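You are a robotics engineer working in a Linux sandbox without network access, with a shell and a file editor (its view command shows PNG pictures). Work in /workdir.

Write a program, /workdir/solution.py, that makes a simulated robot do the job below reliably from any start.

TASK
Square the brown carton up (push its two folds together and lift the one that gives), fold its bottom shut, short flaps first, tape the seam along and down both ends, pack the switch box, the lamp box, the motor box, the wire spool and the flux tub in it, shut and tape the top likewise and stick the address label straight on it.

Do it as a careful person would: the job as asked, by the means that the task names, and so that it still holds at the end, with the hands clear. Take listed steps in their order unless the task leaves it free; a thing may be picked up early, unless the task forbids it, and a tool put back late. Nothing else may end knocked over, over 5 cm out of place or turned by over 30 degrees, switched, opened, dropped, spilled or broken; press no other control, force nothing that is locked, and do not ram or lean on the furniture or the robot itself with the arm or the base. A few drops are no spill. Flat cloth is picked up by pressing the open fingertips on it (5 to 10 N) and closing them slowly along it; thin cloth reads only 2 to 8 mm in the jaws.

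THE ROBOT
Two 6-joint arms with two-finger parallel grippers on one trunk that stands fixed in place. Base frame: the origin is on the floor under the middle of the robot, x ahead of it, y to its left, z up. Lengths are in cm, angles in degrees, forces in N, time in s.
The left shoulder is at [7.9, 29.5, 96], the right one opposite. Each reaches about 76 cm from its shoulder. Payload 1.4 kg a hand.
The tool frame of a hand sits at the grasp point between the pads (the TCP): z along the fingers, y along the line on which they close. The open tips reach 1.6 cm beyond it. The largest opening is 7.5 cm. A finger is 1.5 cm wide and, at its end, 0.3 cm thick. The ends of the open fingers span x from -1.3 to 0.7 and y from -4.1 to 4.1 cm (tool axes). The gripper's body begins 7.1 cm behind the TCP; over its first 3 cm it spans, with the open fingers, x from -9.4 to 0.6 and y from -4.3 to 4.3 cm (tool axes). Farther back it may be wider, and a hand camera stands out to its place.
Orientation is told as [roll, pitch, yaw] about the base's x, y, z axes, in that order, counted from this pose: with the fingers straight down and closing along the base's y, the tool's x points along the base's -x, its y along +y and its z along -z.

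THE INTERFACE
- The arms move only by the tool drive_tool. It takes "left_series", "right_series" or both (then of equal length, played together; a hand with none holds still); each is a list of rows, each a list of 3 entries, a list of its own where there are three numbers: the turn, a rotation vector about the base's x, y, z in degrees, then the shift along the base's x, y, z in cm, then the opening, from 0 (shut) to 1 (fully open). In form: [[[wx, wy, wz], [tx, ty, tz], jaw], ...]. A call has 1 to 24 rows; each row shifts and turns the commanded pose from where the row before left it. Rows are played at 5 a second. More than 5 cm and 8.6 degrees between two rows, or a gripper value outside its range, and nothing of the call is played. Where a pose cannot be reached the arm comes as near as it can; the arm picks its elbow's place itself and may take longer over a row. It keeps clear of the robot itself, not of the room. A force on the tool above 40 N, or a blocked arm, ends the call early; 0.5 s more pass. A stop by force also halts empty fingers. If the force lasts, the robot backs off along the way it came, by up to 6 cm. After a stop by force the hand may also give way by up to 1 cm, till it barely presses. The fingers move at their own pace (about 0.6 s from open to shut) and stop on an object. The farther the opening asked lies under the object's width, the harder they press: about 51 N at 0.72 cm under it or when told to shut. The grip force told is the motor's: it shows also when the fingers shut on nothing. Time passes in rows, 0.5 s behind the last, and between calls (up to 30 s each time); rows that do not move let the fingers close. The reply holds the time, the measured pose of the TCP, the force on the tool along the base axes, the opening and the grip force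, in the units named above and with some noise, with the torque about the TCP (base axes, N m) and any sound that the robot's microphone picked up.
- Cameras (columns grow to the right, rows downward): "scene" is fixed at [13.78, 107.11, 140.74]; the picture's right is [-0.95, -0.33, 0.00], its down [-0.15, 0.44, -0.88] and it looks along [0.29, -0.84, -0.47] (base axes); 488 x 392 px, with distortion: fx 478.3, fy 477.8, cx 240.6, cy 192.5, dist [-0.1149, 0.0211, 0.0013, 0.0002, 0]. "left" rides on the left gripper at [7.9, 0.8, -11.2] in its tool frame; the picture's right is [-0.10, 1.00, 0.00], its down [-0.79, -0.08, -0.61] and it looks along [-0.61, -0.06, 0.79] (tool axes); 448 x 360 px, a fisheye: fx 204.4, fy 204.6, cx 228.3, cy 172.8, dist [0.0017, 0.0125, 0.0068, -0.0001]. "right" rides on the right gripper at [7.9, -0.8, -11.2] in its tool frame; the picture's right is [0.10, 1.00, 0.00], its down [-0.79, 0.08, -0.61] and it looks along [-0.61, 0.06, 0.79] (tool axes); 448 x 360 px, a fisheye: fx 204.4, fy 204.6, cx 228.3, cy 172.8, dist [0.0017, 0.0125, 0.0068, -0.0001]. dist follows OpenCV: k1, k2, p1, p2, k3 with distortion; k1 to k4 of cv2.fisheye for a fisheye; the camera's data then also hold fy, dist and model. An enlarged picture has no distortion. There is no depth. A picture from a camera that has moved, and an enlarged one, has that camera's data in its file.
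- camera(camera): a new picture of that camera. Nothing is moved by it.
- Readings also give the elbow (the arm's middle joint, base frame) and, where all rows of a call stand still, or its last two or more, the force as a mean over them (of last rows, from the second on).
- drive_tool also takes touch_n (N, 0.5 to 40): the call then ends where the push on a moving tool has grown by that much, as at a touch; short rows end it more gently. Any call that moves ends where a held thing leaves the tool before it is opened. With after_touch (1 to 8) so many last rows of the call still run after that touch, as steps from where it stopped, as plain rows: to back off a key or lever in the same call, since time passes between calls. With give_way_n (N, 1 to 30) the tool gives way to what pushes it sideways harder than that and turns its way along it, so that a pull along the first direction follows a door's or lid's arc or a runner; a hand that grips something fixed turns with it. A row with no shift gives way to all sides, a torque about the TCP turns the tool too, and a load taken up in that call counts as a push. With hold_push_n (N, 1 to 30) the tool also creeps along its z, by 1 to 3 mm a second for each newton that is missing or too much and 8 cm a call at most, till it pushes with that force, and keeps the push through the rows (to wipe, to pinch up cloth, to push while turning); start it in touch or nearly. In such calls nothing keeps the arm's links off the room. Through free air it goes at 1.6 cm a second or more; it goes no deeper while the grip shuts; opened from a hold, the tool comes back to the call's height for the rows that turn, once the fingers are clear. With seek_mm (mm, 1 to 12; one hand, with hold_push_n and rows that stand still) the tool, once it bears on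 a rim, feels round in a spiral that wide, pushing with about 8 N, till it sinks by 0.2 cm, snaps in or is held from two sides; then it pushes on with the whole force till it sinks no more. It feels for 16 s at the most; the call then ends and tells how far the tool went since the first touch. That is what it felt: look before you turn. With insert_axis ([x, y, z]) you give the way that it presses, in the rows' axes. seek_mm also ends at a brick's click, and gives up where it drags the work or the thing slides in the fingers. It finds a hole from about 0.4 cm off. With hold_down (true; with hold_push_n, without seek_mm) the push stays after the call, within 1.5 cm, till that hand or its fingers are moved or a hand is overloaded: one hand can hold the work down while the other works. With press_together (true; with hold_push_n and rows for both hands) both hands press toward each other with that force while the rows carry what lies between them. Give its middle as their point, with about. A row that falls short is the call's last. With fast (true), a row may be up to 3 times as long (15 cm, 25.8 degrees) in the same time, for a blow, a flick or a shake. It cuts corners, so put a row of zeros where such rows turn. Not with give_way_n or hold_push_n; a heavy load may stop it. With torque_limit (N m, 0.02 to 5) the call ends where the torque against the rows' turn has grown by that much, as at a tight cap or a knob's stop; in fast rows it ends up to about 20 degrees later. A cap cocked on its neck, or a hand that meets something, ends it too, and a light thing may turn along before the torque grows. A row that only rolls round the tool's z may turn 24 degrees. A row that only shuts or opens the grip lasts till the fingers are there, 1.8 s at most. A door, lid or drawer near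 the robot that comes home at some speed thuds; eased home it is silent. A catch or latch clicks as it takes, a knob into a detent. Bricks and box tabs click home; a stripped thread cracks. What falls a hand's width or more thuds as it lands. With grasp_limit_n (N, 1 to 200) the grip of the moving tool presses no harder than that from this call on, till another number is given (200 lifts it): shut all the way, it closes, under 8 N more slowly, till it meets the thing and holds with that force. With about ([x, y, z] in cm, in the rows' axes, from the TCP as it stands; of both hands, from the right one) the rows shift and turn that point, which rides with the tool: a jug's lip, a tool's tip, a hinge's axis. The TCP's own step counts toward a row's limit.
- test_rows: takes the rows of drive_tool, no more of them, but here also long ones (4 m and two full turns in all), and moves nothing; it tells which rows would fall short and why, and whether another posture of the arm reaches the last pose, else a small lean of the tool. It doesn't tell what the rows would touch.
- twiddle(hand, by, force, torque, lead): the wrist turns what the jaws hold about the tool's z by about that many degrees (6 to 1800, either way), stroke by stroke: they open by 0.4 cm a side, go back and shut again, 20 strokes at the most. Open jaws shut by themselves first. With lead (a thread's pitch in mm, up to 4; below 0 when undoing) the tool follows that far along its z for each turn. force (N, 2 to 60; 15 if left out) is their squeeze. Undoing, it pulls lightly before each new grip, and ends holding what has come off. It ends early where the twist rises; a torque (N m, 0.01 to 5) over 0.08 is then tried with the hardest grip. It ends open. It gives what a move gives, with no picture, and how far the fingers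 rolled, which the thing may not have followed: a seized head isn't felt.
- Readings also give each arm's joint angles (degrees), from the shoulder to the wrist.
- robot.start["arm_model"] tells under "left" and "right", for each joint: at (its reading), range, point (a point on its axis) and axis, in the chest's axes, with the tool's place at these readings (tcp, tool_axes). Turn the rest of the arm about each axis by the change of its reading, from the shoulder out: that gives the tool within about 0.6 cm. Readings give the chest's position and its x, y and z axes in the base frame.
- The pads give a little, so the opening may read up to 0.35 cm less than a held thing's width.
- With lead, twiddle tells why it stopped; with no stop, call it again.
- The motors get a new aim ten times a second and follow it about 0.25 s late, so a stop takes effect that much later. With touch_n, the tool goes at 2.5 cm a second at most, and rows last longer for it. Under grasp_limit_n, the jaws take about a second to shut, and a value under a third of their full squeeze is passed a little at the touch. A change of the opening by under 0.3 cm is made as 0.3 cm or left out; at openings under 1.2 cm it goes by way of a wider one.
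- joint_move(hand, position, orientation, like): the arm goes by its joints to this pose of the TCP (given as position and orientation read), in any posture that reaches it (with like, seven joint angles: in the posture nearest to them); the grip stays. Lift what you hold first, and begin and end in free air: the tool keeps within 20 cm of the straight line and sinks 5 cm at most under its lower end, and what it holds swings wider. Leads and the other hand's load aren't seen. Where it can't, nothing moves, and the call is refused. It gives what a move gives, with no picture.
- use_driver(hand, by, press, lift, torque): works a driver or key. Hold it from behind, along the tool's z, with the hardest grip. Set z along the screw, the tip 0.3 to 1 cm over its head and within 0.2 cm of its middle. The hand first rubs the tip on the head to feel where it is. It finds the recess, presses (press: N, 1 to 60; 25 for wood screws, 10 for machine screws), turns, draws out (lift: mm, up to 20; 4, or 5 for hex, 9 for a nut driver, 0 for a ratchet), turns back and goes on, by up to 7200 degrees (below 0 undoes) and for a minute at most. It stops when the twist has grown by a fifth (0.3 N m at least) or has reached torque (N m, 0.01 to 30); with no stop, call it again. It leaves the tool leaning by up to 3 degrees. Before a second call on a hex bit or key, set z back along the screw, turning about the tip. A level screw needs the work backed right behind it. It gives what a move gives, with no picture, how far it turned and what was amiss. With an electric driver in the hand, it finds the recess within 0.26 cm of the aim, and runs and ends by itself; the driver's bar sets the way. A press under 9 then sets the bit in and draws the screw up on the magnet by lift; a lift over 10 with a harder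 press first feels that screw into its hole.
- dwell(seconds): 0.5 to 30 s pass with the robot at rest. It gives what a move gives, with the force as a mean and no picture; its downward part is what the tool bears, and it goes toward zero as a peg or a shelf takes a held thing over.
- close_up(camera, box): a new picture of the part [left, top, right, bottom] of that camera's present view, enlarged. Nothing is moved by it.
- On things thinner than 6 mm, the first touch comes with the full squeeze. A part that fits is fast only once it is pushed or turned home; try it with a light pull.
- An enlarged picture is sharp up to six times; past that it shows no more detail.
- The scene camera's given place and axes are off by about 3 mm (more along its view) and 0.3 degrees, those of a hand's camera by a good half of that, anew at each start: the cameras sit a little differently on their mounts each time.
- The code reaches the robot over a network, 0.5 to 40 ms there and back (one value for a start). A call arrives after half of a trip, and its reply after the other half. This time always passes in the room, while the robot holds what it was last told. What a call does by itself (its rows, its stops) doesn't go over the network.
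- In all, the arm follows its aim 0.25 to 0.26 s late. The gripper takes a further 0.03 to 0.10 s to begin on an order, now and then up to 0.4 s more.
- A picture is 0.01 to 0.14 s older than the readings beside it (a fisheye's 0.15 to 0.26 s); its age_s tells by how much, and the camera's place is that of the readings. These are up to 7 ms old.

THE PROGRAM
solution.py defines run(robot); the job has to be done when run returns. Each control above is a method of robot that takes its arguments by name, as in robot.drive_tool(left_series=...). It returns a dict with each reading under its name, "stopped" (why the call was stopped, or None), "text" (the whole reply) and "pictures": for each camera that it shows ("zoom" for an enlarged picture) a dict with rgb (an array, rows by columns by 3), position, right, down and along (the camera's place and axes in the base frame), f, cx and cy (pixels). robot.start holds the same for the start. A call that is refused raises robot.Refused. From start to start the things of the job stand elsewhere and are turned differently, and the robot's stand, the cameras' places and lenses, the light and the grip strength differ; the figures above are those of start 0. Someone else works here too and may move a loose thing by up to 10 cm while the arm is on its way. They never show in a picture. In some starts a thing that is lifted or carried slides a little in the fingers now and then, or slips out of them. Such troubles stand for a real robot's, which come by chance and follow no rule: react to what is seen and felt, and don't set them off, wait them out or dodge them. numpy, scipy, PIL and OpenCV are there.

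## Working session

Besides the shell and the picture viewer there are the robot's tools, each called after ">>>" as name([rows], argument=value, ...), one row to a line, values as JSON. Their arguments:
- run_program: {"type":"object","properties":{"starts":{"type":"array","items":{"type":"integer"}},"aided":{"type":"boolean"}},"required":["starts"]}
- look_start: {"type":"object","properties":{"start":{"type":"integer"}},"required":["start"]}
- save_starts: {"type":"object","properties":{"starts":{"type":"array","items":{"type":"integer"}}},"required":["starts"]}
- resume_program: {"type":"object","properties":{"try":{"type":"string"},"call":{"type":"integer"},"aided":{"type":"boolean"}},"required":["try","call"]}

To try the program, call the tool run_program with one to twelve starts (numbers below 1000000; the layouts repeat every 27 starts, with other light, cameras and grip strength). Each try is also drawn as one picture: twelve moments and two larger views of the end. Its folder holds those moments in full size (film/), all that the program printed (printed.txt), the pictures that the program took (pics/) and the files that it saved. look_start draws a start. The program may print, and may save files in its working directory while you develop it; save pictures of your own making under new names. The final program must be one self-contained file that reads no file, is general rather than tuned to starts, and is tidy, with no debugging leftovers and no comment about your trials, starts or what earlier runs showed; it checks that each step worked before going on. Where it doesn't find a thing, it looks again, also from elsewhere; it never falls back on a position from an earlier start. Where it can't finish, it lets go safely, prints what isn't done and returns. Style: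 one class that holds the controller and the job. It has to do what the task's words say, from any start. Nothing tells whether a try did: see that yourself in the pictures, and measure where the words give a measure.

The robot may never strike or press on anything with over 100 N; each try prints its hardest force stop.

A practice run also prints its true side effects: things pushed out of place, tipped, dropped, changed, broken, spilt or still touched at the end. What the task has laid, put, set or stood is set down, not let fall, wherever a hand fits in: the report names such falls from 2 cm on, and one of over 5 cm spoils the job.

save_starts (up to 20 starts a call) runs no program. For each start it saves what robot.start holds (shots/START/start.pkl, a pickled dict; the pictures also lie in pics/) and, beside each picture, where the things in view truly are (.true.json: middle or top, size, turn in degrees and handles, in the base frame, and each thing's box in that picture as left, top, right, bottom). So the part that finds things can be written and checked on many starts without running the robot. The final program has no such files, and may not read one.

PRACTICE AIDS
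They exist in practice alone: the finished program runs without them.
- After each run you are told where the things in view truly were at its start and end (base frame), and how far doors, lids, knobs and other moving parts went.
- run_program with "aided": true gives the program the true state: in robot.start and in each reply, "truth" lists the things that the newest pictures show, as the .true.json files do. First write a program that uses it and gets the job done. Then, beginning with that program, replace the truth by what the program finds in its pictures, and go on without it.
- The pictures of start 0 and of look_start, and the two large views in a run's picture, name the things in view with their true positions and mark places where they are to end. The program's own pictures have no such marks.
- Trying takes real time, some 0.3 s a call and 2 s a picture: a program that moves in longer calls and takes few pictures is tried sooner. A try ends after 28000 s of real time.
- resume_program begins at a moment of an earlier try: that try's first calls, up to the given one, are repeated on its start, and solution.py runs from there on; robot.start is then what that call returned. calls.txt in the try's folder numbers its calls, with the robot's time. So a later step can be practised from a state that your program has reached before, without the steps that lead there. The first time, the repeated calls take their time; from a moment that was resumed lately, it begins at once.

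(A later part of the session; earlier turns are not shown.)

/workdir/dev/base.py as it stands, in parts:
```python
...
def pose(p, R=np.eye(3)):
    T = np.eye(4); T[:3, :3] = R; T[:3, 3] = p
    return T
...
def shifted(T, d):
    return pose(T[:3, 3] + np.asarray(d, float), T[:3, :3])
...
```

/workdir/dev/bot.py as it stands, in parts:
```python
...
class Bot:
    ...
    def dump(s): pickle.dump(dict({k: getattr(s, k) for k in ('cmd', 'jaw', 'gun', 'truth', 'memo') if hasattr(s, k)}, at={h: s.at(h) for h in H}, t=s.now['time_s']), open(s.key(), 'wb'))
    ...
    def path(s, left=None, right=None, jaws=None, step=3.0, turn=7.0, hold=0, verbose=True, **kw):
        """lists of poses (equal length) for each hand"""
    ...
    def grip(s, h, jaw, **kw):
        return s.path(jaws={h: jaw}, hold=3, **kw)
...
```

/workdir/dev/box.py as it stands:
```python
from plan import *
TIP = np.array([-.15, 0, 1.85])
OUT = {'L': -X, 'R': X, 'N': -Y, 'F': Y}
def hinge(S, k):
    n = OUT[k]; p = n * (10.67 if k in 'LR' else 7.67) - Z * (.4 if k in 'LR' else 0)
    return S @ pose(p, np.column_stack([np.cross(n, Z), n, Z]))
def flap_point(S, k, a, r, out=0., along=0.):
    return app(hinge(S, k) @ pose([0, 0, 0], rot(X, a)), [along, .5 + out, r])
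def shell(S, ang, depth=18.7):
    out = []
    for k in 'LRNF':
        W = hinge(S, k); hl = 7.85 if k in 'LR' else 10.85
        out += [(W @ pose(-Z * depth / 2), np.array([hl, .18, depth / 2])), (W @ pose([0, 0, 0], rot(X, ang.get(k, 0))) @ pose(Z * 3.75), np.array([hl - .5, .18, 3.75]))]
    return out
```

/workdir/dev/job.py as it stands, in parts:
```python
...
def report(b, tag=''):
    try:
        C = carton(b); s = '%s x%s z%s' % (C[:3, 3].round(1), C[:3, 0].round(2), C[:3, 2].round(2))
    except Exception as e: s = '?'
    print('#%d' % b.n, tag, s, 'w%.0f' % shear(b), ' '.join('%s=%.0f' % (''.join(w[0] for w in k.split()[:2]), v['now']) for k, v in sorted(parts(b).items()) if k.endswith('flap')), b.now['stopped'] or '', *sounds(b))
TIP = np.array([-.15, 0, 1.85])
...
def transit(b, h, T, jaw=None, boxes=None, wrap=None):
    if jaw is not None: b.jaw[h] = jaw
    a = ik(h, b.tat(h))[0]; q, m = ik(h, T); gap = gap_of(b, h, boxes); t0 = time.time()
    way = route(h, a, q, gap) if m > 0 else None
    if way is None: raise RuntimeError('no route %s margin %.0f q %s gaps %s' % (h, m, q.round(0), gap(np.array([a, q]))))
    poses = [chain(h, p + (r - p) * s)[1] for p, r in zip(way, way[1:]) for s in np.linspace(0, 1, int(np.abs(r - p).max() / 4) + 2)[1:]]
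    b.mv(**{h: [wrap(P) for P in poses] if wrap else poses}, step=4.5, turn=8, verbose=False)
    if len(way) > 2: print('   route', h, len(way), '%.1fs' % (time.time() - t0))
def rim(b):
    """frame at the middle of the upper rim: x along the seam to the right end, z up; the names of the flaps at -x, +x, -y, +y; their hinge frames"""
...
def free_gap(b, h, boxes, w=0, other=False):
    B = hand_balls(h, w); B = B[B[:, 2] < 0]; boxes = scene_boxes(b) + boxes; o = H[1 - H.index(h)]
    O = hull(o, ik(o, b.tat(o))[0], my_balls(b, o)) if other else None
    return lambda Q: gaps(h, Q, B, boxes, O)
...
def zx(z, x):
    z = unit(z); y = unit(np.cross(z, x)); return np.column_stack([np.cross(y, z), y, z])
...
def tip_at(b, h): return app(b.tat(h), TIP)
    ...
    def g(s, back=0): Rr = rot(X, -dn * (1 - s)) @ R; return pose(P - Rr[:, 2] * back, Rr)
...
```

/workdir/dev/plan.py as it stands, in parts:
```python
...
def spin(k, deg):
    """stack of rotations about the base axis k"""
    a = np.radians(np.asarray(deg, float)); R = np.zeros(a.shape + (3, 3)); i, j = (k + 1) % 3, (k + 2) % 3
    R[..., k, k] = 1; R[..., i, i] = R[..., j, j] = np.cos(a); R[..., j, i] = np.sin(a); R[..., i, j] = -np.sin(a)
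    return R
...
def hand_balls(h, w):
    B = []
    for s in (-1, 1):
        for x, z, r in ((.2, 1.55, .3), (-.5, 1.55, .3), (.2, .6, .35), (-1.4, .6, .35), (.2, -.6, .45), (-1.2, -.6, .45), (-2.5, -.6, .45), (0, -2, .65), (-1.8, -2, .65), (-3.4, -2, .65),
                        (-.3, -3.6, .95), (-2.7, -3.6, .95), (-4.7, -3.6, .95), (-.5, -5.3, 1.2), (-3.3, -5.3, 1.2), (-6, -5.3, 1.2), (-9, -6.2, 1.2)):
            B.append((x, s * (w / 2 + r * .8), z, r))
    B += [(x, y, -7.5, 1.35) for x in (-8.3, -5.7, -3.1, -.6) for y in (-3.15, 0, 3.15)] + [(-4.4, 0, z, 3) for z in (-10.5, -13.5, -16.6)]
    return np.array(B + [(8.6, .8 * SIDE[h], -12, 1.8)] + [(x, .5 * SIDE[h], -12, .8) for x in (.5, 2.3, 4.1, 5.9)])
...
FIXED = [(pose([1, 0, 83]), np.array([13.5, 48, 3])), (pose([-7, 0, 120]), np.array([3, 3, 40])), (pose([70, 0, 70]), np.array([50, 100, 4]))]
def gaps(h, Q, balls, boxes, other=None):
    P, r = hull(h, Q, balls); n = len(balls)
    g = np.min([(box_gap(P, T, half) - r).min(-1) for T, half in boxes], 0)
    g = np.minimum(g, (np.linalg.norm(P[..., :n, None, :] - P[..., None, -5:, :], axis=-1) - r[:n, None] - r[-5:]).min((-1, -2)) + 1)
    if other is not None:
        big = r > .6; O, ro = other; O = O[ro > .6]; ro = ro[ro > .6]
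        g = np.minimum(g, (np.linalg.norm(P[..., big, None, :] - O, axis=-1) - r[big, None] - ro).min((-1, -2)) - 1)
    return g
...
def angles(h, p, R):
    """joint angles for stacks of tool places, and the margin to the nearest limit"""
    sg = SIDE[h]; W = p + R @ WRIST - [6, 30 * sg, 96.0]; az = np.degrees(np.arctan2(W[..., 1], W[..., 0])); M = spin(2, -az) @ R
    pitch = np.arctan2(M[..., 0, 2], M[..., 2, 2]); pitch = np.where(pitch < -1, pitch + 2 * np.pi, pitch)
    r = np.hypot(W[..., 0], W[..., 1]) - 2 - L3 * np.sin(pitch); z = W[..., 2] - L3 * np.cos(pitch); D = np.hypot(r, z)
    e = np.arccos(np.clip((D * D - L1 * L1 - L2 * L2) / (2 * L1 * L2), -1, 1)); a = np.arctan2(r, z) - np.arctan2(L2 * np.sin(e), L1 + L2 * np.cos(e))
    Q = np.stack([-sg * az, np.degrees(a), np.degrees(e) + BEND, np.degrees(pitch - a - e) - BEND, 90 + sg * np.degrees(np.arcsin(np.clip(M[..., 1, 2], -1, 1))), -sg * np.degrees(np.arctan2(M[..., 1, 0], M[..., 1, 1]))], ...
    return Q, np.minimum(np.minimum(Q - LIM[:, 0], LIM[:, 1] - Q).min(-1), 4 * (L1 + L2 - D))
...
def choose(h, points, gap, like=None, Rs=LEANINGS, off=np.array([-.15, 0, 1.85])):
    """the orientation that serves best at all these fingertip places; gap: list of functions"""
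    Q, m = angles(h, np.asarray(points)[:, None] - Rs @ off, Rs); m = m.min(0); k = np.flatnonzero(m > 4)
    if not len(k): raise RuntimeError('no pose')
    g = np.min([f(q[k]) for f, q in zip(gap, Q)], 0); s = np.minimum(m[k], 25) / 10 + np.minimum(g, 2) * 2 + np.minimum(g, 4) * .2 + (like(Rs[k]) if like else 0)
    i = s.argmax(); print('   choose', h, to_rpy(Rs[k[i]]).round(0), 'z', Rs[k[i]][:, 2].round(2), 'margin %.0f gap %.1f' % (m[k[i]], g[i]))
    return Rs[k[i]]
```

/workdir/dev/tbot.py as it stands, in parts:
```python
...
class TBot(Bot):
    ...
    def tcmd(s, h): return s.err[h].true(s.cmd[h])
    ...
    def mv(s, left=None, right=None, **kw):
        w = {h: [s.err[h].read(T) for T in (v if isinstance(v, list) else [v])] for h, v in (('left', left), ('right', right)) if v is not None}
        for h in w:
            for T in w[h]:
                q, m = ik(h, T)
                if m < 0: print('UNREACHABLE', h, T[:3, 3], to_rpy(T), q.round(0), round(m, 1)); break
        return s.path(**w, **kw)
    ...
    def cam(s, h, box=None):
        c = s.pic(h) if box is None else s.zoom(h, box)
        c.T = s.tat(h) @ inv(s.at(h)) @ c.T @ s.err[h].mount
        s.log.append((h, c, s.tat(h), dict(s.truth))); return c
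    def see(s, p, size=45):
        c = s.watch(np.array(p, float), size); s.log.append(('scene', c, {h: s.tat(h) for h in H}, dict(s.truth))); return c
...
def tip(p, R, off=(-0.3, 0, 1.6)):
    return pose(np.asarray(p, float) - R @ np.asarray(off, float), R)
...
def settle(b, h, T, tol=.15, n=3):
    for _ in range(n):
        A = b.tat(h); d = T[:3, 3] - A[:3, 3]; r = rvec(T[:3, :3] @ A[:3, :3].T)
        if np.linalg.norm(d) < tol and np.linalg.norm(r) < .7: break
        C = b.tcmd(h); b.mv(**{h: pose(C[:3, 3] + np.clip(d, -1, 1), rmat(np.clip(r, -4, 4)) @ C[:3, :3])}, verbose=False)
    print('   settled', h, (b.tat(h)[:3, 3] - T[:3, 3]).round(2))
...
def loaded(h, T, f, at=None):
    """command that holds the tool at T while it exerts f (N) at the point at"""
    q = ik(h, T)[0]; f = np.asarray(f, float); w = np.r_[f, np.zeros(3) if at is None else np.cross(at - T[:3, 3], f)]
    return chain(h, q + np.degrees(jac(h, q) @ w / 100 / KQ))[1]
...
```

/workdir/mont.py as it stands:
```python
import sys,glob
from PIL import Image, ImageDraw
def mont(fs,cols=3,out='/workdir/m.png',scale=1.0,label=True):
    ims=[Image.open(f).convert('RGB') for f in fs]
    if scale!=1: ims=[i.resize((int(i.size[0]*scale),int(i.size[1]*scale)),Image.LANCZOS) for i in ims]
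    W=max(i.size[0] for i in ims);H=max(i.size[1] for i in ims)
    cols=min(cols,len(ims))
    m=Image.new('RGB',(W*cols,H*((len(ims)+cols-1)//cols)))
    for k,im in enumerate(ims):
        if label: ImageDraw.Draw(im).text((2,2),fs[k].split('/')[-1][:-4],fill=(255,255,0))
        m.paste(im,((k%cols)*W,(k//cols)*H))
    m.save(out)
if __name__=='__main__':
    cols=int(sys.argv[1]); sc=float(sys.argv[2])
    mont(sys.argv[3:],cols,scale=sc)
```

```bash
cd /workdir; cat > t12.py <<'E'
import sys; sys.path.insert(0,'/workdir/dev')
from job import *
import itertools
def solid(S,ang):
    out=[]
    for k in 'LRNF':
        W=hinge(S,k); hl=7.85 if k in 'LR' else 10.85
        out+=[(W@pose([0,9.82,-10]),np.array([30,10,10])),(W@pose([0,0,0],rot(X,ang.get(k,0)))@pose([0,4.82,3.75]),np.array([hl-.5,5,3.75]))]
    return out
if __name__=='__main__':
  h='left'; B=hand_balls(h,4.8)
  for yaw,ang,rmax,zt in ((-40,{},8,76),(-40,{'R':-25,'L':-25},8,76),(-40,{'R':-40,'L':-40},8,76),(-40,{'R':-55,'L':-55},8,76),(-40,{'R':-55,'L':-55},8,77),(-40,{'R':-70,'L':-70},8,77),(-40,{'R':-40,'L':-40,'N':-40,'F':-40},8,76),(-90,{'N':-40,'F':-40},8,76),(-90,{'R':-40,'L':-40},8,76)):
    S=pose([44,2,85.3],rot(Z,yaw)); bx=solid(S,ang); print(yaw,ang,rmax,zt)
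    O=[(f,t,r) for f in range(-180,180,10) for t in range(-10,46,5) for r in range(-rmax,rmax+1,4)]
    Rs=np.array([S[:3,:3]@rot(Z,f)@rot(Y,-t)@rot(X,r)@R0 for f,t,r in O])
    for y in (-4.5,0,2.5,4.5):
        s='y%4.1f'%y
        for x in (-6,-3,-1.5,0,1.5,3,4.5,6,7.5):
            p=app(S,[x,y,0]); p[2]=zt; Q,m=angles(h,p-Rs@TIP,Rs); k=np.flatnonzero(m>5); g=gaps(h,Q[k],B,bx); i=g.argmax()
            s+=' |%4.1f%4d%3d%3d'%(g[i],*O[k[i]])
        print(s)
E
python3 t12.py
```

```text
-40 {} 8 76
y-4.5 |-0.2  50  0 -4 |-0.6  30-10 -4 |-0.7  30 -5 -8 |-0.5  20  0 -8 |-0.5   0  5 -8 |-0.5   0 15 -8 |-0.3 -30 45 -8 |-0.3 -30 45 -8 |-0.4 -10 45 -8
y 0.0 |-0.2  50 15  8 |-0.7  40 15  8 |-0.4 -20  0 -4 |-0.0 -20  5 -4 |-0.2 -20 10  4 |-0.2  30 20  0 |-0.2 -20 25  8 | 0.1 -20 35  8 | 0.8 -20 45  8
y 2.5 |-0.4 -50  5  4 |-0.3 -30-10  8 | 0.1 -30 -5  8 |-0.1 -20  0  8 |-0.3   0  5  0 |-0.3  30 30  8 | 0.1  30 35  4 | 0.5  30 45  0 | 0.4  10 45  4
y 4.5 |-0.2 -50  0  8 |-0.7 -30  5  8 |-0.5 -20 -5  8 |-0.6 -10  0  8 |-0.5   0  5  8 |-0.5   0 15  8 |-0.3  30 45  8 |-0.3  30 45  8 |-0.4  10 45  8
-40 {'R': -25, 'L': -25} 8 76
y-4.5 | 0.0  50  0 -8 | 0.3  30-10 -8 | 0.3  30-10 -8 |-0.2  30 -5 -8 |-0.5  20  5 -8 |-0.5   0 15 -8 |-0.3 -30 45 -8 |-0.3 -30 45 -8 |-0.3 -30 45 -8
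y 0.0 | 0.3 -20-10 -8 | 1.0 -10 -5 -8 | 1.2   0 -5  8 | 0.7 -10  5  0 | 0.4   0 10  4 | 0.2   0 15  0 | 0.3  30 25 -4 | 0.4 -20 30  8 | 1.0 -20 40  8
y 2.5 | 0.1 -40  5  0 | 1.6 -10-10  8 | 1.1 -20 -5  8 | 0.6 -20  5  8 | 0.5 -20 10  8 | 0.2   0 15  0 | 0.1  30 35  4 | 0.5  30 45  0 | 0.9  20 45  4
y 4.5 | 0.1 -40  0  8 | 0.1 -20-10  8 |-0.3 -20 -5  8 |-0.4 -20 -5  8 |-0.5   0  5  8 |-0.5   0 15  8 |-0.3  30 45  8 |-0.3  30 45  8 |-0.3  30 45  8
-40 {'R': -40, 'L': -40} 8 76
y-4.5 | 0.5  40-10 -8 | 0.3  30-10 -8 | 0.3  30-10 -8 |-0.2  30 -5 -8 |-0.5  20  5 -8 |-0.5   0 15 -8 |-0.3 -30 45 -8 |-0.3 -30 45 -8 |-0.3 -30 45 -8
y 0.0 | 1.1 -10-10 -8 | 2.0  10 -5  8 | 1.5   0  0  4 | 1.2   0  5  0 | 0.6   0 10  0 | 0.4 -10 15  8 | 0.3  30 25 -4 | 0.7 -20 30  8 | 1.2 -20 40  8
y 2.5 | 1.1 -20-10  4 | 1.8 -10-10  8 | 1.5 -10  0  8 | 1.1   0  5  8 | 0.5 -10 10  8 | 0.4 -10 15  8 | 0.3 -10 20  8 | 0.5  30 45  0 | 1.0  20 45  4
y 4.5 | 0.2 -40  0  8 | 0.1 -20-10  8 |-0.3 -20 -5  8 |-0.4 -20 -5  8 |-0.5   0 15  8 |-0.5   0 15  8 |-0.3  30 45  8 |-0.3  30 45  8 |-0.3  30 45  8
-40 {'R': -55, 'L': -55} 8 76
y-4.5 | 0.6  40-10 -8 | 0.3  30-10 -8 | 0.3  30-10 -8 |-0.2  30 -5 -8 |-0.5  20  5 -8 |-0.5   0 15 -8 |-0.3 -30 45 -8 |-0.3 -30 45 -8 |-0.3 -30 45 -8
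y 0.0 | 2.3   0-10  4 | 2.7   0 -5  0 | 1.9   0  0 -4 | 1.2   0  5  0 | 0.6   0 10  0 | 0.5 -10 15  8 | 0.4 -10 20  8 | 0.9 -20 30  4 | 1.2 -20 40  8
y 2.5 | 1.8 -10-10  8 | 1.8 -10-10  8 | 1.6 -10  0  8 | 1.1   0  5  8 | 0.5 -10 10  8 | 0.5 -10 15  8 | 0.4 -10 20  8 | 0.7  20 35  8 | 1.0  20 45  4
y 4.5 | 0.3 -30 -5  8 | 0.1 -20-10  8 |-0.3 -20 -5  8 |-0.4 -20 -5  8 |-0.5   0 15  8 |-0.5   0 15  8 |-0.3  30 45  8 |-0.3  30 45  8 |-0.3  30 45  8
-40 {'R': -55, 'L': -55} 8 77
y-4.5 | 0.6  40-10 -8 | 0.3  30-10 -8 | 0.3  30-10 -8 |-0.2  30 -5 -8 |-0.5  20  5 -8 |-0.5   0 10 -8 |-0.3 -30 45 -8 |-0.3 -30 45 -8 |-0.3 -30 45 -8
y 0.0 | 2.9   0-10  0 | 2.8   0 -5  0 | 2.0 -10  5 -4 | 1.5 -10 10 -4 | 1.2  20 15  4 | 1.1   0 15  0 | 1.2 -10 20  4 | 1.1   0 25  0 | 1.2 -10 40 -4
y 2.5 | 1.8 -10-10  8 | 1.8 -10-10  8 | 1.6 -10  0  8 | 1.3 -10  5  8 | 1.2 -10 10  8 | 1.2 -10 15  8 | 1.1 -10 20  8 | 1.0 -10 25  8 | 1.0  20 45  4
y 4.5 | 0.3 -30 -5  8 | 0.1 -20-10  8 |-0.3 -20 -5  8 |-0.4 -20 -5  8 |-0.5   0  5  8 |-0.5   0 10  8 |-0.3  30 45  8 |-0.3  30 45  8 |-0.3  30 45  8
-40 {'R': -70, 'L': -70} 8 77
y-4.5 | 0.6  40-10 -8 | 0.3  30-10 -8 | 0.3  30-10 -8 |-0.2  30 -5 -8 |-0.5  20  5 -8 |-0.5  20  5 -8 |-0.3 -30 45 -8 |-0.3 -30 45 -8 |-0.3 -30 45 -8
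y 0.0 | 2.9   0-10  0 | 2.9   0  0  0 | 2.6   0  5  0 | 1.9   0 10  4 | 1.2 -10 15  0 | 1.1 -10 15  4 | 1.2 -10 20  4 | 1.1   0 25  0 | 1.2 -10 40 -4
y 2.5 | 1.8 -10-10  8 | 1.8 -10-10  8 | 1.6 -10  0  8 | 1.5   0 10  8 | 1.2 -10 10  8 | 1.2 -10 15  8 | 1.1 -10 20  8 | 1.0 -10 25  8 | 1.0  20 45  4
y 4.5 | 0.3 -30 -5  8 | 0.1 -20-10  8 |-0.3 -20 -5  8 |-0.4 -20 -5  8 |-0.5   0 20  8 |-0.5   0 10  8 |-0.3  30 45  8 |-0.3  30 45  8 |-0.3  30 45  8
-40 {'R': -40, 'L': -40, 'N': -40, 'F': -40} 8 76
y-4.5 | 0.8  50-10  0 | 0.8  50-10  0 | 0.8  50-10  0 | 0.6  50 -5 -8 | 0.1  60-10 -4 |-0.0  70-10 -4 |-0.0 -30 40 -8 | 0.0 -20 45 -8 | 0.0 -20 45 -8
y 0.0 | 1.1 -10-10 -8 | 2.0 -10 -5 -8 | 1.5   0  0  4 | 1.2   0  5  0 | 0.6   0 10  0 | 0.4 -10 15  8 | 0.3  30 25 -4 | 0.9  30 30 -8 | 1.2 -20 40  8
y 2.5 | 1.2 -30-10 -4 | 1.8 -10-10  8 | 1.6 -20  0  8 | 1.1   0  5  8 | 0.5 -10 10  8 | 0.4 -10 15  8 | 0.6  30 30  4 | 0.8  30 40  0 | 1.2  20 45  4
y 4.5 | 0.6 -40-10  8 | 0.6 -40-10  8 | 0.6 -40-10  8 | 0.6 -50-10  4 | 0.1 -60-10  4 |-0.0-110-10 -4 |-0.0-110-10 -4 | 0.4  30 45  8 | 0.1  30 45  8
-90 {'N': -40, 'F': -40} 8 76
y-4.5 | 0.4  60-10  0 | 0.8  50-10  0 | 0.8  50-10  0 | 0.6  50 -5 -8 | 0.6 140-10  8 | 0.6 130-10  4 | 0.6 130-10  4 | 0.2 130-10  0 | 0.2 130-10  0
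y 0.0 |-0.1 -50 15 -4 |-0.2 150 20  8 |-0.0 -30  5 -8 | 0.1 -20  5 -8 | 0.4 160 -5 -4 | 0.7 160-10 -8 |-0.2 -20 25  8 | 0.1 -20 35  8 | 0.8 -20 45  8
y 2.5 | 0.4 150 40  4 | 0.6 -30-10  0 | 0.7 -30 -5  0 | 0.5 -30  0  8 | 0.1 -40  5  8 |-0.1  30 25  8 | 0.2  30 35  4 | 0.5  30 45  0 | 0.4  20 45 -4
y 4.5 | 0.2 -50-10  0 | 0.6 -50-10  4 | 0.6 -40-10  8 | 0.5 -40 -5  8 | 0.1 -60-10  4 |-0.2  40 40  4 |-0.0  30 40  8 | 0.2  30 45  8 |-0.3  10 45  8
-90 {'R': -40, 'L': -40} 8 76
y-4.5 |-0.1  30-10 -4 |-0.0  20-10 -8 | 0.0  20-10 -8 |-0.2  30 -5 -8 |-0.2 170-10  8 |-0.2 170-10  8 |-0.1 160 -5  8 | 0.2 140  0  8 | 0.0 140 -5  4
y 0.0 | 1.1  10-10  8 | 2.0  10 -5  8 | 1.5   0  0  4 | 1.2   0  5  4 | 0.6 160  5 -4 | 0.6 160 -5 -8 | 0.6 160 -5 -8 | 0.7 -20 30  8 | 1.0  20 40 -4
y 2.5 | 1.1 -20-10  4 | 1.8 -10-10  8 | 1.5 -10  0  8 | 1.1   0  5  8 | 0.5 -10 10  8 | 0.4 -10 15  8 | 0.3 -10 20  8 | 0.4  20 40  8 | 0.8  10 40  4
y 4.5 | 0.2 -40  0  8 | 0.1 -20-10  8 | 0.1 -20-10  8 |-0.4 -20 -5  8 |-0.5   0  5  8 |-0.5   0 15  8 |-0.3  30 45  8 |-0.3  30 45  8 |-0.3  30 45  8
```

```bash
cd /workdir; cat >> dev/job.py <<'E'
def spread(b, S, upto=85, r=6.0):
    spec = {}
    for h, k in zip(H, 'LR'):
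        an = [0, -upto / 2, -upto]; P = [flap_point(S, k, a, r, -1 - (a == 0)) for a in an]
        spec[h] = (k, choose(h, P, [free_gap(b, h, shell(S, {k: a - 10}, 11.1)) for a in an], like=lambda Rs: -2 * np.abs(Rs[:, 2, 2] + .85)))
        print('     in S', zx(*(S[:3, :3].T @ spec[h][1]).T[[2, 0]]).T[[2, 0]].round(2).tolist())
    for h, (k, R) in spec.items(): transit(b, h, tip(flap_point(S, k, 0, r + 3.5, -2.5), R, TIP), jaw=0)
    b.mv(**{h: tip(flap_point(S, k, 0, r, -2), R, TIP) for h, (k, R) in spec.items()}, verbose=False)
    bias = {h: np.array([0, 2., 0]) for h in H}; a0 = 0
    for a in (0, -10, -22, -36, -52, -68, -upto):
        def at(h, a):
            k, R = spec[h]; p = flap_point(S, k, a, r, -1); return loaded(h, tip(p, R, TIP), hinge(S, k)[:3, :3] @ rot(X, a) @ bias[h], p)
        b.mv(**{h: [at(h, x) for x in np.linspace(a0, a, 4)[1:]] for h in H}, step=1, verbose=False); a0 = a; txt = ''
        for h, (k, R) in spec.items():
            e = (hinge(S, k)[:3, :3] @ rot(X, a)).T @ (flap_point(S, k, a, r, -1) - tip_at(b, h))
            bias[h] = np.clip(bias[h] + 1.6 * e, [-3, 0, -3], [3, 7, 3]); txt += ' %s e%s f%s' % (h[0], e.round(1), bias[h].round(1))
        report(b, 'spread %d' % a); print('       ', txt)
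    b.see(S[:3, 3], 55)
    b.mv(**{h: [tip(flap_point(S, k, a, r, o), R, TIP) for a, o in ((-60, -1), (-35, -1.5), (-20, -3))] for h, (k, R) in spec.items()}, step=1.5, verbose=False); report(b, 'back')
    b.mv(**{h: shifted(b.tcmd(h), Z * 4) for h in H}, verbose=False); report(b, 'off')
E
cat > solution.py <<'E'
import sys; sys.path.insert(0,'/workdir/dev')
from job import *
def run(robot):
    b=TBot(robot,1)
    b.see([45,2,85],55); report(b)
    S,_=rim(b); spread(b,S)
    b.see([45,2,85],55); report(b)
    b.dump()
E
tail -2 runs/064_start1/calls.txt
```

```text
260 381.9 s drive_tool
261 382.0 s close_up
```

>>> resume_program(try="064_start1", call=261, aided=true)

```text
start 1: the program ran to its end; ended at 406 s after 17 calls; force stops 0; side effects: parcel goods was pushed out of place; picture: runs/065_start1/film.png
truly, at the start (base frame, cm): brown carton middle [52.3, 15.6, 74.2], turned -91.0 degrees; switch box middle [48.6, 40.3, 75.6], turned -82.0 degrees; brown carton inside top [47.3, 15.6, 81.8], turned -91.0 degrees; lamp box middle [56.7, 44.7, 75.7], turned 7.0 degrees; motor box middle [56.8, 37.1, 76.1], turned 2.0 degrees; wire spool middle [40.8, 43.7, 75.8], turned 95.0 degrees; flux tub middle [41.6, 35.7, 76.3], turned -85.0 degrees; address label middle [60.3, -36.1, 81.5], turned -87.0 degrees; brown carton back bottom flap middle [42.8, 0.7, 75.1], turned to 0.0 degrees (shut 90.0, open 0.0); brown carton front bottom flap middle [42.9, 15.7, 74.2], turned to 0.0 degrees (shut 90.0, open 0.0); brown carton left bottom flap middle [43.3, 18.7, 74.8], turned to 0.0 degrees (shut 90.0, open 0.0); brown carton back wall middle [52.1, 0.6, 75.1], turned to 178.0 degrees (shut 90.0, open 0.0); brown carton left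 wall middle [52.3, 18.6, 74.8], turned to 2.0 degrees (shut 90.0, open 0.0); order tray middle [49.1, 40.3, 74.6], turned -85.0 degrees; blue tape gun middle [51.7, -18.1, 76.9], turned 11.0 degrees; brown carton back top flap middle [61.5, 0.5, 75.1], turned to 0.0 degrees (shut 90.0, open 0.0)
truly, at the end (base frame, cm): brown carton middle [48.9, 8.5, 79.7], turned -39.0 degrees; switch box middle [48.7, 51.7, 75.6], turned -81.0 degrees; lamp box middle [56.6, 58.8, 75.7], turned 5.0 degrees; motor box middle [56.1, 54.8, 76.1], turned 3.0 degrees; wire spool middle [40.9, 54.9, 75.8], turned 96.0 degrees; flux tub middle [41.7, 47.5, 76.3], turned -73.0 degrees; address label middle [60.3, -36.1, 81.5], turned -87.0 degrees; brown carton right top flap middle [54.3, -5.8, 87.8], turned to -41.4 degrees (shut 90.0, open 0.0); brown carton left top flap middle [34.0, 10.8, 87.9], turned to -38.8 degrees (shut 90.0, open 0.0); brown carton back top flap middle [39.3, -3.4, 89.1], turned to 1.1 degrees (shut 90.0, open 0.0); brown carton front top flap middle [48.9, 8.5, 89.1], turned to -0.6 degrees (shut 90.0, open 0.0); brown carton right wall middle [52.3, -4.3, 79.7], turned to 89.4 degrees (shut 90.0, open 0.0); brown carton left wall middle [35.8, 9.3, 79.7], turned to 89.4 degrees (shut 90.0, open 0.0); brown carton back wall middle [39.3, -3.5, 79.7], turned to 90.6 degrees (shut 90.0, open 0.0); brown carton left bottom flap middle [38.8, 6.9, 74.6], turned to 89.9 degrees (shut 90.0, open 0.0); brown carton back bottom flap middle [41.7, -0.5, 74.2], turned to 90.0 degrees (shut 90.0, open 0.0)
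truly, parts that move: brown carton back bottom flap turns from 90 (shut) to 0 (open) degrees: 0 at the start, 0 to 90.1 on the way, 90 at the end; brown carton front bottom flap turns from 90 (shut) to 0 (open) degrees: 0 at the start, 0 to 90.3 on the way, 90.2 at the end; brown carton left bottom flap turns from 90 (shut) to 0 (open) degrees: 0 at the start, 0 to 90 on the way, 89.9 at the end; brown carton back wall turns from 90 (shut) to 0 (open) degrees: 178 at the start, 90.6 to 178 on the way, 90.6 at the end; brown carton left wall turns from 90 (shut) to 0 (open) degrees: 2 at the start, 2 to 89.4 on the way, 89.4 at the end; brown carton back top flap turns from 90 (shut) to 0 (open) degrees: 0 at the start, 0 to 1.1 on the way, 1.1 at the end; brown carton front top flap turns from 90 (shut) to 0 (open) degrees: 1.3 at the start, -15.6 to 1.3 on the way, -0.6 at the end; brown carton left top flap turns from 90 (shut) to 0 (open) degrees: 0 at the start, -79.1 to 0 on the way, -38.8 at the end
STATE nearest 0 0.15019764837839453
#2  [44.2  2.3 79.7] x[ 0.77 -0.64 -0.  ] z[-0. -0.  1.] w89 bt=1 fb=90 ft=-1 lt=0 rt=0 
   choose left [ -4. -14.  60.] z [ 0.17  0.17 -0.97] margin 22 gap 1.9
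     in S [[0.02, 0.24, -0.97], [0.17, -0.96, -0.24]]
   choose right [  3. -36.  29.] z [ 0.49  0.33 -0.81] margin 30 gap 2.2
     in S [[0.17, 0.56, -0.81], [-0.29, -0.76, -0.59]]
   route left 3 9.6s
   route right 3 3.6s
#7 spread 0 [43.9  2.5 79.7] x[ 0.77 -0.64 -0.  ] z[0. 0. 1.] w89 bb=90 bt=1 ft=-1 lb=90 lt=-6 rt=-5 
         l e[ 0.  -0.9  0.2] f[0.1 0.6 0.4] r e[ 0.  -0.5 -0.2] f[ 0.   1.2 -0.3]
#8 spread -10 [44.   2.5 79.8] x[ 0.77 -0.64 -0.  ] z[ 0. -0.  1.] w89 bb=90 bt=1 ft=-1 lb=90 lt=-6 rt=-6 
         l e[0.  0.4 0.2] f[0.1 1.2 0.7] r e[ 0.   0.3 -0.1] f[ 0.   1.7 -0.4]
#9 spread -22 [44.   2.5 79.7] x[ 0.77 -0.64 -0.  ] z[0. 0. 1.] w89 bb=90 bt=1 ft=-1 lb=90 lt=-11 rt=-11 
         l e[0.  0.6 0.3] f[0.1 2.2 1.2] r e[0.  1.  0.2] f[ 0.1  3.2 -0.2]
#10 spread -36 [44.   2.5 79.7] x[ 0.77 -0.64 -0.  ] z[0. 0. 1.] w89 bb=90 bt=1 ft=-1 lb=90 lt=-19 rt=-25 
         l e[0.  1.  0.3] f[0.2 3.9 1.7] r e[0.  0.8 0.2] f[0.1 4.5 0.2]
#11 spread -52 [44.   2.5 79.7] x[ 0.77 -0.64 -0.  ] z[0. 0. 1.] w89 bb=90 bt=1 ft=-1 lb=90 lt=-47 rt=-47 
         l e[ 0.1 -0.3 -0.1] f[0.3 3.4 1.6] r e[0.  0.1 0.1] f[0.1 4.7 0.4]
#12 spread -68 [44.   2.5 79.7] x[ 0.77 -0.64 -0.  ] z[0. 0. 1.] w89 bb=90 bt=1 ft=-1 lb=90 lt=-62 rt=-65 
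         l e[ 0.1 -0.1 -0.2] f[0.5 3.2 1.3] r e[0.  0.1 0.2] f[0.2 4.8 0.6]
#13 spread -85 [44.   2.5 79.7] x[ 0.77 -0.64 -0.  ] z[0. 0. 1.] w89 bb=90 bt=1 ft=-1 lb=90 lt=-79 rt=-84 
         l e[ 0.1  0.  -0.2] f[0.7 3.2 1. ] r e[ 0.  -0.1  0.3] f[0.2 4.6 1.1]
#15 back [44.1  2.5 79.7] x[ 0.77 -0.63 -0.  ] z[0. 0. 1.] w89 bb=90 bt=1 ft=-1 lb=90 lt=-39 rt=-41 
#16 off [44.1  2.5 79.7] x[ 0.77 -0.63 -0.  ] z[0. 0. 1.] w89 bb=90 bt=1 ft=-1 lb=90 lt=-39 rt=-41 
#17  [44.1  2.5 79.7] x[ 0.77 -0.63 -0.  ] z[ 0. -0.  1.] w89 bb=90 bt=1 fb=90 ft=-1 lb=90 lt=-39 rt=-41
```

```bash
cd /workdir; cat > dev/pack.py <<'E'
from job import *
ITEMS = {'switch box': ((7, 3.6, 2.4), (-5.6, 2.9), -3), 'wire spool': ((4.6, 4.6, 2.8), (-4.2, -2.8), 0), 'flux tub': ((3.8, 3.8, 3.8), (.6, 2.7), 8), 'lamp box': ((6, 3.8, 2.6), (6.4, 2.8), 33), 'motor box': ((5.6, 4, 3.4), (2.8, -2.8), 20)}
def solid(S, ang):
    out = []
    for k in 'LRNF':
        W = hinge(S, k); hl = 7.85 if k in 'LR' else 10.85
        out += [(W @ pose([0, 9.82, -10]), np.array([30, 10, 10])), (W @ pose([0, 0, 0], rot(X, ang.get(k, 0))) @ pose([0, 4.82, 3.75]), np.array([hl - .5, 5, 3.75]))]
    return out
def stances(yaws, pitches, rolls):
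    O = np.array(np.meshgrid(yaws, pitches, rolls)).reshape(3, -1).T
    return O, spin(2, O[:, 0]) @ spin(1, -O[:, 1]) @ spin(0, O[:, 2]) @ R0
def item_box(b, n):
    t = b.truth[n]; return pose(t['centre'], rot(Z, t['yaw'])), np.array(ITEMS[n][0]) / 2
def plan_pick(b, n):
    size, slot, t0 = ITEMS[n]; T, half = item_box(b, n); yaw = b.truth[n]['yaw']; rnd = size[0] == size[1]
    others = [item_box(b, k) for k in ITEMS if k != n and k not in b.memo.get('packed', {})]; p = T[:3, 3] + Z * (half[2] - 1.6); best = None
    for yaws, w, cost in ([(np.arange(-120, 121, 10), size[1], 0)] if rnd else [([yaw, yaw + 180], size[1], 0)] + [([yaw + 90, yaw - 90], size[0], 1.)] * (size[0] < 6.3)):
        O, Rs = stances(yaws, np.arange(-10, 46, 5), np.arange(-20, 21, 5)); Q, m = angles('left', p - Rs @ TIP, Rs); m = np.minimum(m, angles('left', p + Z * 5 - Rs @ TIP, Rs)[1]); k = np.flatnonzero(m > 4)
        if not len(k): continue
        jaw = min(w + 2.2, 7.5); g = gaps('left', Q[k], hand_balls('left', jaw), FIXED + others + shell(b.memo['S'], {'L': -40, 'R': -40}, 11.1))
        s = np.minimum(m[k], 20) / 15 + np.minimum(g, .6) * 4 - np.abs(O[k, 1] - t0) / 15 - np.abs(O[k, 2]) / 8 - cost; i = s.argmax()
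        if best is None or s[i] > best[0]: best = (s[i], O[k[i]], Rs[k[i]], w, jaw, m[k[i]], g[i])
    print('pick', n, best[1], 'w', best[3], 'margin %.0f gap %.1f' % best[5:]); return p, best[1], best[2], best[3], best[4]
def plan_place(b, n, t, w):
    size, slot, t0 = ITEMS[n]; S = b.memo['S']; rnd = size[0] == size[1]; half = np.array([size[0] + size[1] - w, w, size[2]]) / 2; yaw = np.degrees(np.arctan2(S[1, 0], S[0, 0]))
    O, Rs = stances(yaw + np.arange(-30, 31, 10) * (1 if rnd else .33), t + np.arange(-15, 16, 5), np.arange(-8, 9, 4))
    Ri = Rs @ (spin(1, -t) @ R0).T; c = app(S, [*slot, 0]); c = np.c_[np.tile(c[:2], (len(O), 1)), 74.75 + np.abs(Ri[:, 2]) @ half]
    p = c + Ri[:, :, 2] * (half[2] - 1.6); Q, m = angles('left', p + Z * .2 - Rs @ TIP, Rs); g = gaps('left', Q, hand_balls('left', w + .8), solid(S, {'L': -40, 'R': -40}))
    s = np.minimum(m, 15) / 10 + np.minimum(g, 1.3) * 3 - np.abs(O[:, 1] - t) / 15 - np.abs(O[:, 2]) / 15 - (0 if rnd else np.abs(O[:, 0] - yaw) / 20); i = s.argmax()
    print('place', n, O[i] - [yaw, 0, 0], 'margin %.0f gap %.1f tip z %.1f' % (m[i], g[i], p[i, 2])); return p[i], O[i], Rs[i]
def way_in(b, p, O, w):
    S = b.memo['S']; yaw = np.degrees(np.arctan2(S[1, 0], S[0, 0])); l = app(inv(S), p); out = []; B = hand_balls('left', w + .8); bx = solid(S, {'L': -40, 'R': -40}); last = np.array([l[0], l[1], O[1]]); txt = ''
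    for z in (p[2] + 3.5, p[2] + 7, p[2] + 11, p[2] + 15, 96.5):
        G = np.array(np.meshgrid(np.arange(-3, 3.1, 1) * (z > p[2] + 4) + last[0], [last[1], last[1] * .6] if z > p[2] + 4 else [last[1]], np.arange(0, 11, 2.5) + last[2])).reshape(3, -1).T
        Rs = spin(2, O[0]) @ spin(1, -G[:, 2]) @ spin(0, O[2]) @ R0; P = app(S, np.c_[G[:, :2], 0 * G[:, 0]]); P[:, 2] = z
        Q, m = angles('left', P - Rs @ TIP, Rs); g = gaps('left', Q, B, bx)
        s = np.minimum(m, 12) / 3 + np.minimum(g, 2) * 2 - np.abs(G - last) @ [.15, .1, .03] - np.maximum(np.abs(G[:, 0]) - 6, 0); i = s.argmax(); last = G[i]; out.append(tip(P[i], Rs[i], TIP)); txt += ' %s m%.0f g%.1f' % (G[i].round(1), m[i], g[i])
    print('    ', txt); return out[::-1]
def pack(b, n):
    h = 'left'; S = b.memo['S']; packed = b.memo.setdefault('packed', {}); bx = shell(S, {'L': -40, 'R': -40}, 11.1)
    p, O, R, w, jaw = plan_pick(b, n); T = tip(p, R, TIP); q, O2, R2 = plan_place(b, n, O[1], w); way = way_in(b, q, O2, w)
    transit(b, h, shifted(T, Z * 5), jaw=jaw / 7.5, boxes=bx); b.mv(left=T, step=1.5, verbose=False); settle(b, h, T, tol=.25, n=1)
    b.grip(h, 0, grasp_limit_n=20, verbose=False); b.mv(left=shifted(T, Z * 5), step=1.5); print('   ', b.truth[n])
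    big = [(pose([0, 0, 2]) @ K, hf + [0, 0, 2]) for K, hf in bx]
    b.jaw[h] = 0; transit(b, h, way[0], boxes=big)
    P = tip(q, R2, TIP); b.mv(left=way[1:] + [shifted(P, Z * 1)], step=2, verbose=False); report(b, 'in')
    b.mv(left=shifted(P, Z * .1), step=.5, hold=1); print('   ', b.truth[n]); b.cam(h)
    b.grip(h, (w + 1.) / 7.5, verbose=False); b.mv(left=way[::-1], step=2, verbose=False); b.cam(h); report(b, 'out'); packed[n] = 1
    t = b.truth[n]; print('   placed', app(inv(S), t['centre']).round(1), t['yaw'], t['tilt'])
E
cat > solution.py <<'E'
import sys; sys.path.insert(0,'/workdir/dev')
from pack import *
def run(robot):
    b=TBot(robot,1)
    b.pic('scene'); S,_=rim(b); b.memo['S']=S; print(S)
    transit(b, 'right', pose([34, -28, 96], rpy(0, -20, 0)))
    for n in ('flux tub','wire spool','switch box','motor box','lamp box'): pack(b,n)
    b.see([45,2,85],55); report(b)
    b.dump()
E
tail -2 runs/065_start1/calls.txt
```

```text
277 405.5 s drive_tool
278 405.5 s close_up
```

>>> resume_program(try="065_start1", call=278, aided=true)

```text
start 1: the program ran to its end; ended at 550 s after 66 calls; force stops 0; side effects: parcel goods was pushed out of place; picture: runs/066_start1/film.png
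truly, at the start (base frame, cm): brown carton middle [52.3, 15.6, 74.2], turned -91.0 degrees; switch box middle [48.6, 40.3, 75.6], turned -82.0 degrees; brown carton inside top [47.3, 15.6, 81.8], turned -91.0 degrees; lamp box middle [56.7, 44.7, 75.7], turned 7.0 degrees; motor box middle [56.8, 37.1, 76.1], turned 2.0 degrees; wire spool middle [40.8, 43.7, 75.8], turned 95.0 degrees; flux tub middle [41.6, 35.7, 76.3], turned -85.0 degrees; address label middle [60.3, -36.1, 81.5], turned -87.0 degrees; brown carton back bottom flap middle [42.8, 0.7, 75.1], turned to 0.0 degrees (shut 90.0, open 0.0); brown carton front bottom flap middle [42.9, 15.7, 74.2], turned to 0.0 degrees (shut 90.0, open 0.0); brown carton left bottom flap middle [43.3, 18.7, 74.8], turned to 0.0 degrees (shut 90.0, open 0.0); brown carton back wall middle [52.1, 0.6, 75.1], turned to 178.0 degrees (shut 90.0, open 0.0); brown carton left wall middle [52.3, 18.6, 74.8], turned to 2.0 degrees (shut 90.0, open 0.0); order tray middle [49.1, 40.3, 74.6], turned -85.0 degrees; blue tape gun middle [51.7, -18.1, 76.9], turned 11.0 degrees; brown carton back top flap middle [61.5, 0.5, 75.1], turned to 0.0 degrees (shut 90.0, open 0.0)
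truly, at the end (base frame, cm): brown carton middle [48.9, 8.5, 79.7], turned -39.0 degrees; switch box middle [41.6, 8.2, 75.9], turned -43.0 degrees; brown carton inside top [44.0, 2.5, 74.8], turned -39.0 degrees; lamp box middle [50.7, 0.7, 76.0], turned -36.0 degrees; motor box middle [44.2, -0.7, 76.3], turned -128.0 degrees; wire spool middle [38.9, 3.0, 76.1], turned 136.0 degrees; flux tub middle [46.3, 4.6, 76.3], turned -43.0 degrees; address label middle [60.3, -36.1, 81.5], turned -87.0 degrees; brown carton front top flap middle [48.9, 8.5, 89.1], turned to -0.7 degrees (shut 90.0, open 0.0); brown carton back top flap middle [39.3, -3.4, 89.1], turned to 0.8 degrees (shut 90.0, open 0.0); brown carton right top flap middle [54.3, -5.9, 87.8], turned to -41.4 degrees (shut 90.0, open 0.0); brown carton right wall middle [52.3, -4.3, 79.7], turned to 89.4 degrees (shut 90.0, open 0.0); brown carton left top flap middle [34.0, 10.8, 87.9], turned to -38.7 degrees (shut 90.0, open 0.0); blue tape gun middle [38.4, -30.7, 76.9], turned -75.0 degrees; brown carton back wall middle [39.3, -3.5, 79.7], turned to 90.6 degrees (shut 90.0, open 0.0); brown carton left wall middle [35.8, 9.3, 79.7], turned to 89.4 degrees (shut 90.0, open 0.0)
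truly, parts that move: brown carton back bottom flap turns from 90 (shut) to 0 (open) degrees: 0 at the start, 0 to 90 on the way, 90 at the end; brown carton front bottom flap turns from 90 (shut) to 0 (open) degrees: 0 at the start, 0 to 90.2 on the way, 90.2 at the end; brown carton left bottom flap turns from 90 (shut) to 0 (open) degrees: 0 at the start, 0 to 89.9 on the way, 89.9 at the end; brown carton back wall turns from 90 (shut) to 0 (open) degrees: 178 at the start, 90.6 to 178 on the way, 90.6 at the end; brown carton left wall turns from 90 (shut) to 0 (open) degrees: 2 at the start, 2 to 89.4 on the way, 89.4 at the end; brown carton back top flap turns from 90 (shut) to 0 (open) degrees: 0 at the start, 0 to 1.1 on the way, 0.8 at the end; brown carton front top flap turns from 90 (shut) to 0 (open) degrees: -0.6 at the start, -0.7 to -0.6 on the way, -0.7 at the end; brown carton left top flap turns from 90 (shut) to 0 (open) degrees: 0 at the start, -79.1 to 0 on the way, -38.7 at the end
t491  l [41.6  7.9 78.1] [  8.  10. -43.] e [-0.  -0.2  0. ] [-0. -0.  0.] F [-7.   5.9  1.1] w 3.53 
    {'name': 'switch box', 'centre': [41.6, 8.1, 76.7], 'size': [7.0, 3.6, 2.4], 'yaw': -43.0, 'tilt': 9, 'foot_top_z': [75.0, 78.4]}
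#40 out [44.1  2.5 79.7] x[ 0.77 -0.63 -0.  ] z[ 0. -0.  1.] w89 bt=1 ft=-1 lb=90 lt=-39 rt=-41 
   placed [-5.6  2.9 -9.4] -43.0 0
pick motor box [ 93.  20. -10.] w 5.6 margin 10 gap 1.4
place motor box [ 0. 15. -8.] margin 23 gap 0.4 tip z 77.1
      [ 2.8 -2.8 15. ] m21 g0.4 [ 2.8 -1.7 15. ] m17 g1.5 [ 2.8 -1.  17.5] m15 g2.5 [ 2.8 -1.  20. ] m13 g2.8 [ 2.8 -1.  25. ] m13 g5.0
   route left 3 3.4s
   settled left [-0.19 -0.11 -0.5 ]
#45 t507  l [55.6 54.  82. ] [ -9. -19.  93.] e [-0.2 -0.  -0.9] [-1.  1.  0.] F [ 7.5  3.8 -2.1] w 5.84 
    {'name': 'motor box', 'centre': [55.7, 54.6, 80.4], 'size': [5.6, 4.0, 3.4], 'yaw': 3.0, 'tilt': 1, 'foot_top_z': [78.7, 82.2]}
   route left 3 6.9s
#47 in [44.1  2.5 79.7] x[ 0.77 -0.63  0.  ] z[-0. -0.  1.] w89 bb=90 bt=1 fb=90 lb=90 rb=90 
#48 t516  l [44.1 -0.7 78.9] [ -8. -15. -39.] e [-0.   0.2  0. ] [ 0. -0.  0.] F [ 0.7  0.8 -0.3] w 5.84 
    {'name': 'motor box', 'centre': [44.6, -1.0, 77.5], 'size': [5.6, 4.0, 3.4], 'yaw': -129.0, 'tilt': 5, 'foot_top_z': [75.5, 79.4]}
#52 out [44.1  2.5 79.7] x[ 0.77 -0.63 -0.  ] z[0. 0. 1.] w89 bt=1 ft=-1 lt=-39 rt=-41 
   placed [ 2.1 -2.4 -9. ] -128.0 7
pick lamp box [ 4. 35.  0.] w 3.8 margin 19 gap 1.1
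place lamp box [ 0. 30.  4.] margin 37 gap 0.5 tip z 76.1
      [ 6.4  2.8 30. ] m35 g0.7 [ 5.4  1.7 30. ] m36 g1.8 [ 5.4  1.  30. ] m31 g2.6 [ 5.4  1.  30. ] m24 g3.6 [ 5.4  1.  30. ] m14 g5.3
   route left 3 4.4s
   settled left [-0.17  0.01 -0.2 ]
#57 t536  l [55.2 58.8 81.3] [ -0. -34.   4.] e [-0.2  0.1 -0.6] [-0.  1.  0.] F [-0.1 -0.7 -0.8] w 3.74 
    {'name': 'lamp box', 'centre': [56.5, 58.9, 80.1], 'size': [6.0, 3.8, 2.6], 'yaw': 6.0, 'tilt': 2, 'foot_top_z': [78.7, 81.4]}
   route left 3 8.9s
#59 in [44.1  2.5 79.7] x[ 0.77 -0.64 -0.  ] z[ 0. -0.  1.] w89 bb=90 fb=90 ft=-1 lb=90 rb=90 rt=-41 
#60 t545  l [49.8  1.3 77.8] [  4. -30. -39.] e [-0.1  0.   0.1] [0. 0. 0.] F [ 0.5 -0.3  0.3] w 3.74 
    {'name': 'lamp box', 'centre': [50.7, 0.7, 76.6], 'size': [6.0, 3.8, 2.6], 'yaw': -36.0, 'tilt': 5, 'foot_top_z': [75.0, 78.1]}
#64 out [44.1  2.5 79.7] x[ 0.77 -0.63 -0.  ] z[0. 0. 1.] w89 bt=1 ft=-1 lt=-39 rt=-41 
   placed [ 6.3  2.8 -9.3] -36.0 0
#66  [44.1  2.5 79.7] x[ 0.77 -0.63 -0.  ] z[0. 0. 1.] w89 bt=1 ft=-1 lt=-39 rt=-41
```

```bash
cd /workdir; head -30 runs/066_start1/printed.txt; ls runs/066_start1/pics/*.png; python3 mont.py 3 1 $(ls runs/066_start1/pics/*left.png | sed -n '1p;2p;5p;6p;9p;10p'); tail -1 runs/066_start1/calls.txt
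```

```text
STATE nearest 0 0.048783151775101175
[[ 0.77  0.63  0.   44.09]
 [-0.63  0.77  0.    2.5 ]
 [-0.   -0.    1.   85.32]
 [ 0.    0.    0.    1.  ]]
pick flux tub [-70  10   0] w 3.8 margin 23 gap 2.2
place flux tub [ 0. 10.  8.] margin 23 gap 1.2 tip z 77.2
      [ 0.6  2.7 10. ] m20 g1.4 [ 0.6  1.6 10. ] m17 g2.5 [ 0.6  1.6 12.5] m16 g2.8 [ 0.6  1.6 15. ] m13 g3.1 [ 0.6  1.6 20. ] m13 g5.1
   route left 4 8.4s
   settled left [ 0.01 -0.02  0.12]
#7 t425  l [41.3 47.8 82.7] [ -0. -10. -70.] e [-0.2 -0.1 -0.7] [-0.  0.  0.] F [ 0.6  0.  -1.1] w 3.67 
    {'name': 'flux tub', 'centre': [41.4, 47.4, 80.7], 'size': [3.8, 3.8, 3.8], 'yaw': -73.0, 'tilt': 1, 'foot_top_z': [78.7, 82.6]}
   route left 3 7.6s
#10 in [44.1  2.5 79.7] x[ 0.77 -0.63  0.  ] z[-0. -0.  1.] w89 bt=1 fb=90 ft=-1 lb=90 lt=-39 rb=90 
#11 t435  l [45.5  4.4 79.1] [  8. -10. -40.] e [-0.2  0.1  0.1] [-0. -0. -0.] F [-1.4  0.6  0.3] w 3.67 
    {'name': 'flux tub', 'centre': [46.0, 4.3, 77.2], 'size': [3.8, 3.8, 3.8], 'yaw': -42.0, 'tilt': 8, 'foot_top_z': [75.1, 79.3]}
#15 out [44.1  2.5 79.7] x[ 0.77 -0.63 -0.  ] z[0. 0. 1.] w89 bt=1 ft=-1 lt=-39 rt=-41 
   placed [ 0.4  3.  -9. ] -43.0 0
pick wire spool [-60   0   0] w 4.6 margin 28 gap 1.2
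place wire spool [ 20. -10.  -8.] margin 13 gap 1.2 tip z 76.6
      [-4.2 -2.8 -7.5] m15 g1.3 [-4.2 -2.8 -7.5] m12 g1.3 [-4.2 -1.7  2.5] m21 g2.0 [-4.2 -1.7  2.5] m12 g2.7 [-4.2 -1.7 10. ] m13 g4.9
   route left 3 4.3s
   settled left [-0.13 -0.06 -0.19]
#20 t452  l [40.7 54.9 81.9] [ -1.  -0. -60.] e [-0.1 -0.1 -0.5] [-0.  1. -0.] F [ 5.2  3.7 -2.2] w 4.51 
    {'name': 'wire spool', 'centre': [40.6, 54.8, 80.4], 'size': [4.6, 4.4, 2.8], 'yaw': 96.0, 'tilt': 1, 'foot_top_z': [78.9, 81.8]}
   route left 3 7.7s
#23 in [44.1  2.5 79.8] x[ 0.77 -0.63  0.  ] z[-0.  0.  1.] w89 bb=90 bt=1 fb=90 lb=90 lt=-39 rb=90 
#24 t462  l [39.3  3.2 78.6] [ -8.   9. -19.] e [ 0.1  0.1 -0. ] [ 0. -1. -0.] F [ 0.3 -0.3 -0.3] w 4.51 
    {'name': 'wire spool', 'centre': [39.1, 3.1, 77.2], 'size': [4.6, 4.4, 2.8], 'yaw': 136.0, 'tilt': 12, 'foot_top_z': [75.2, 79.2]}
#28 out [44.1  2.5 79.7] x[ 0.77 -0.63 -0.  ] z[ 0. -0.  1.] w89 bt=1 ft=-1 lb=90 lt=-39 rt=-41 
runs/066_start1/pics/347_zoom.png
runs/066_start1/pics/348_scene.png
runs/066_start1/pics/360_left.png
runs/066_start1/pics/363_left.png
runs/066_start1/pics/374_left.png
runs/066_start1/pics/377_left.png
runs/066_start1/pics/387_left.png
runs/066_start1/pics/390_left.png
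runs/066_start1/pics/400_left.png
runs/066_start1/pics/403_left.png
runs/066_start1/pics/413_left.png
runs/066_start1/pics/416_left.png
runs/066_start1/pics/417_scene.png
runs/066_start1/pics/418_zoom.png
344 549.6 s close_up
```

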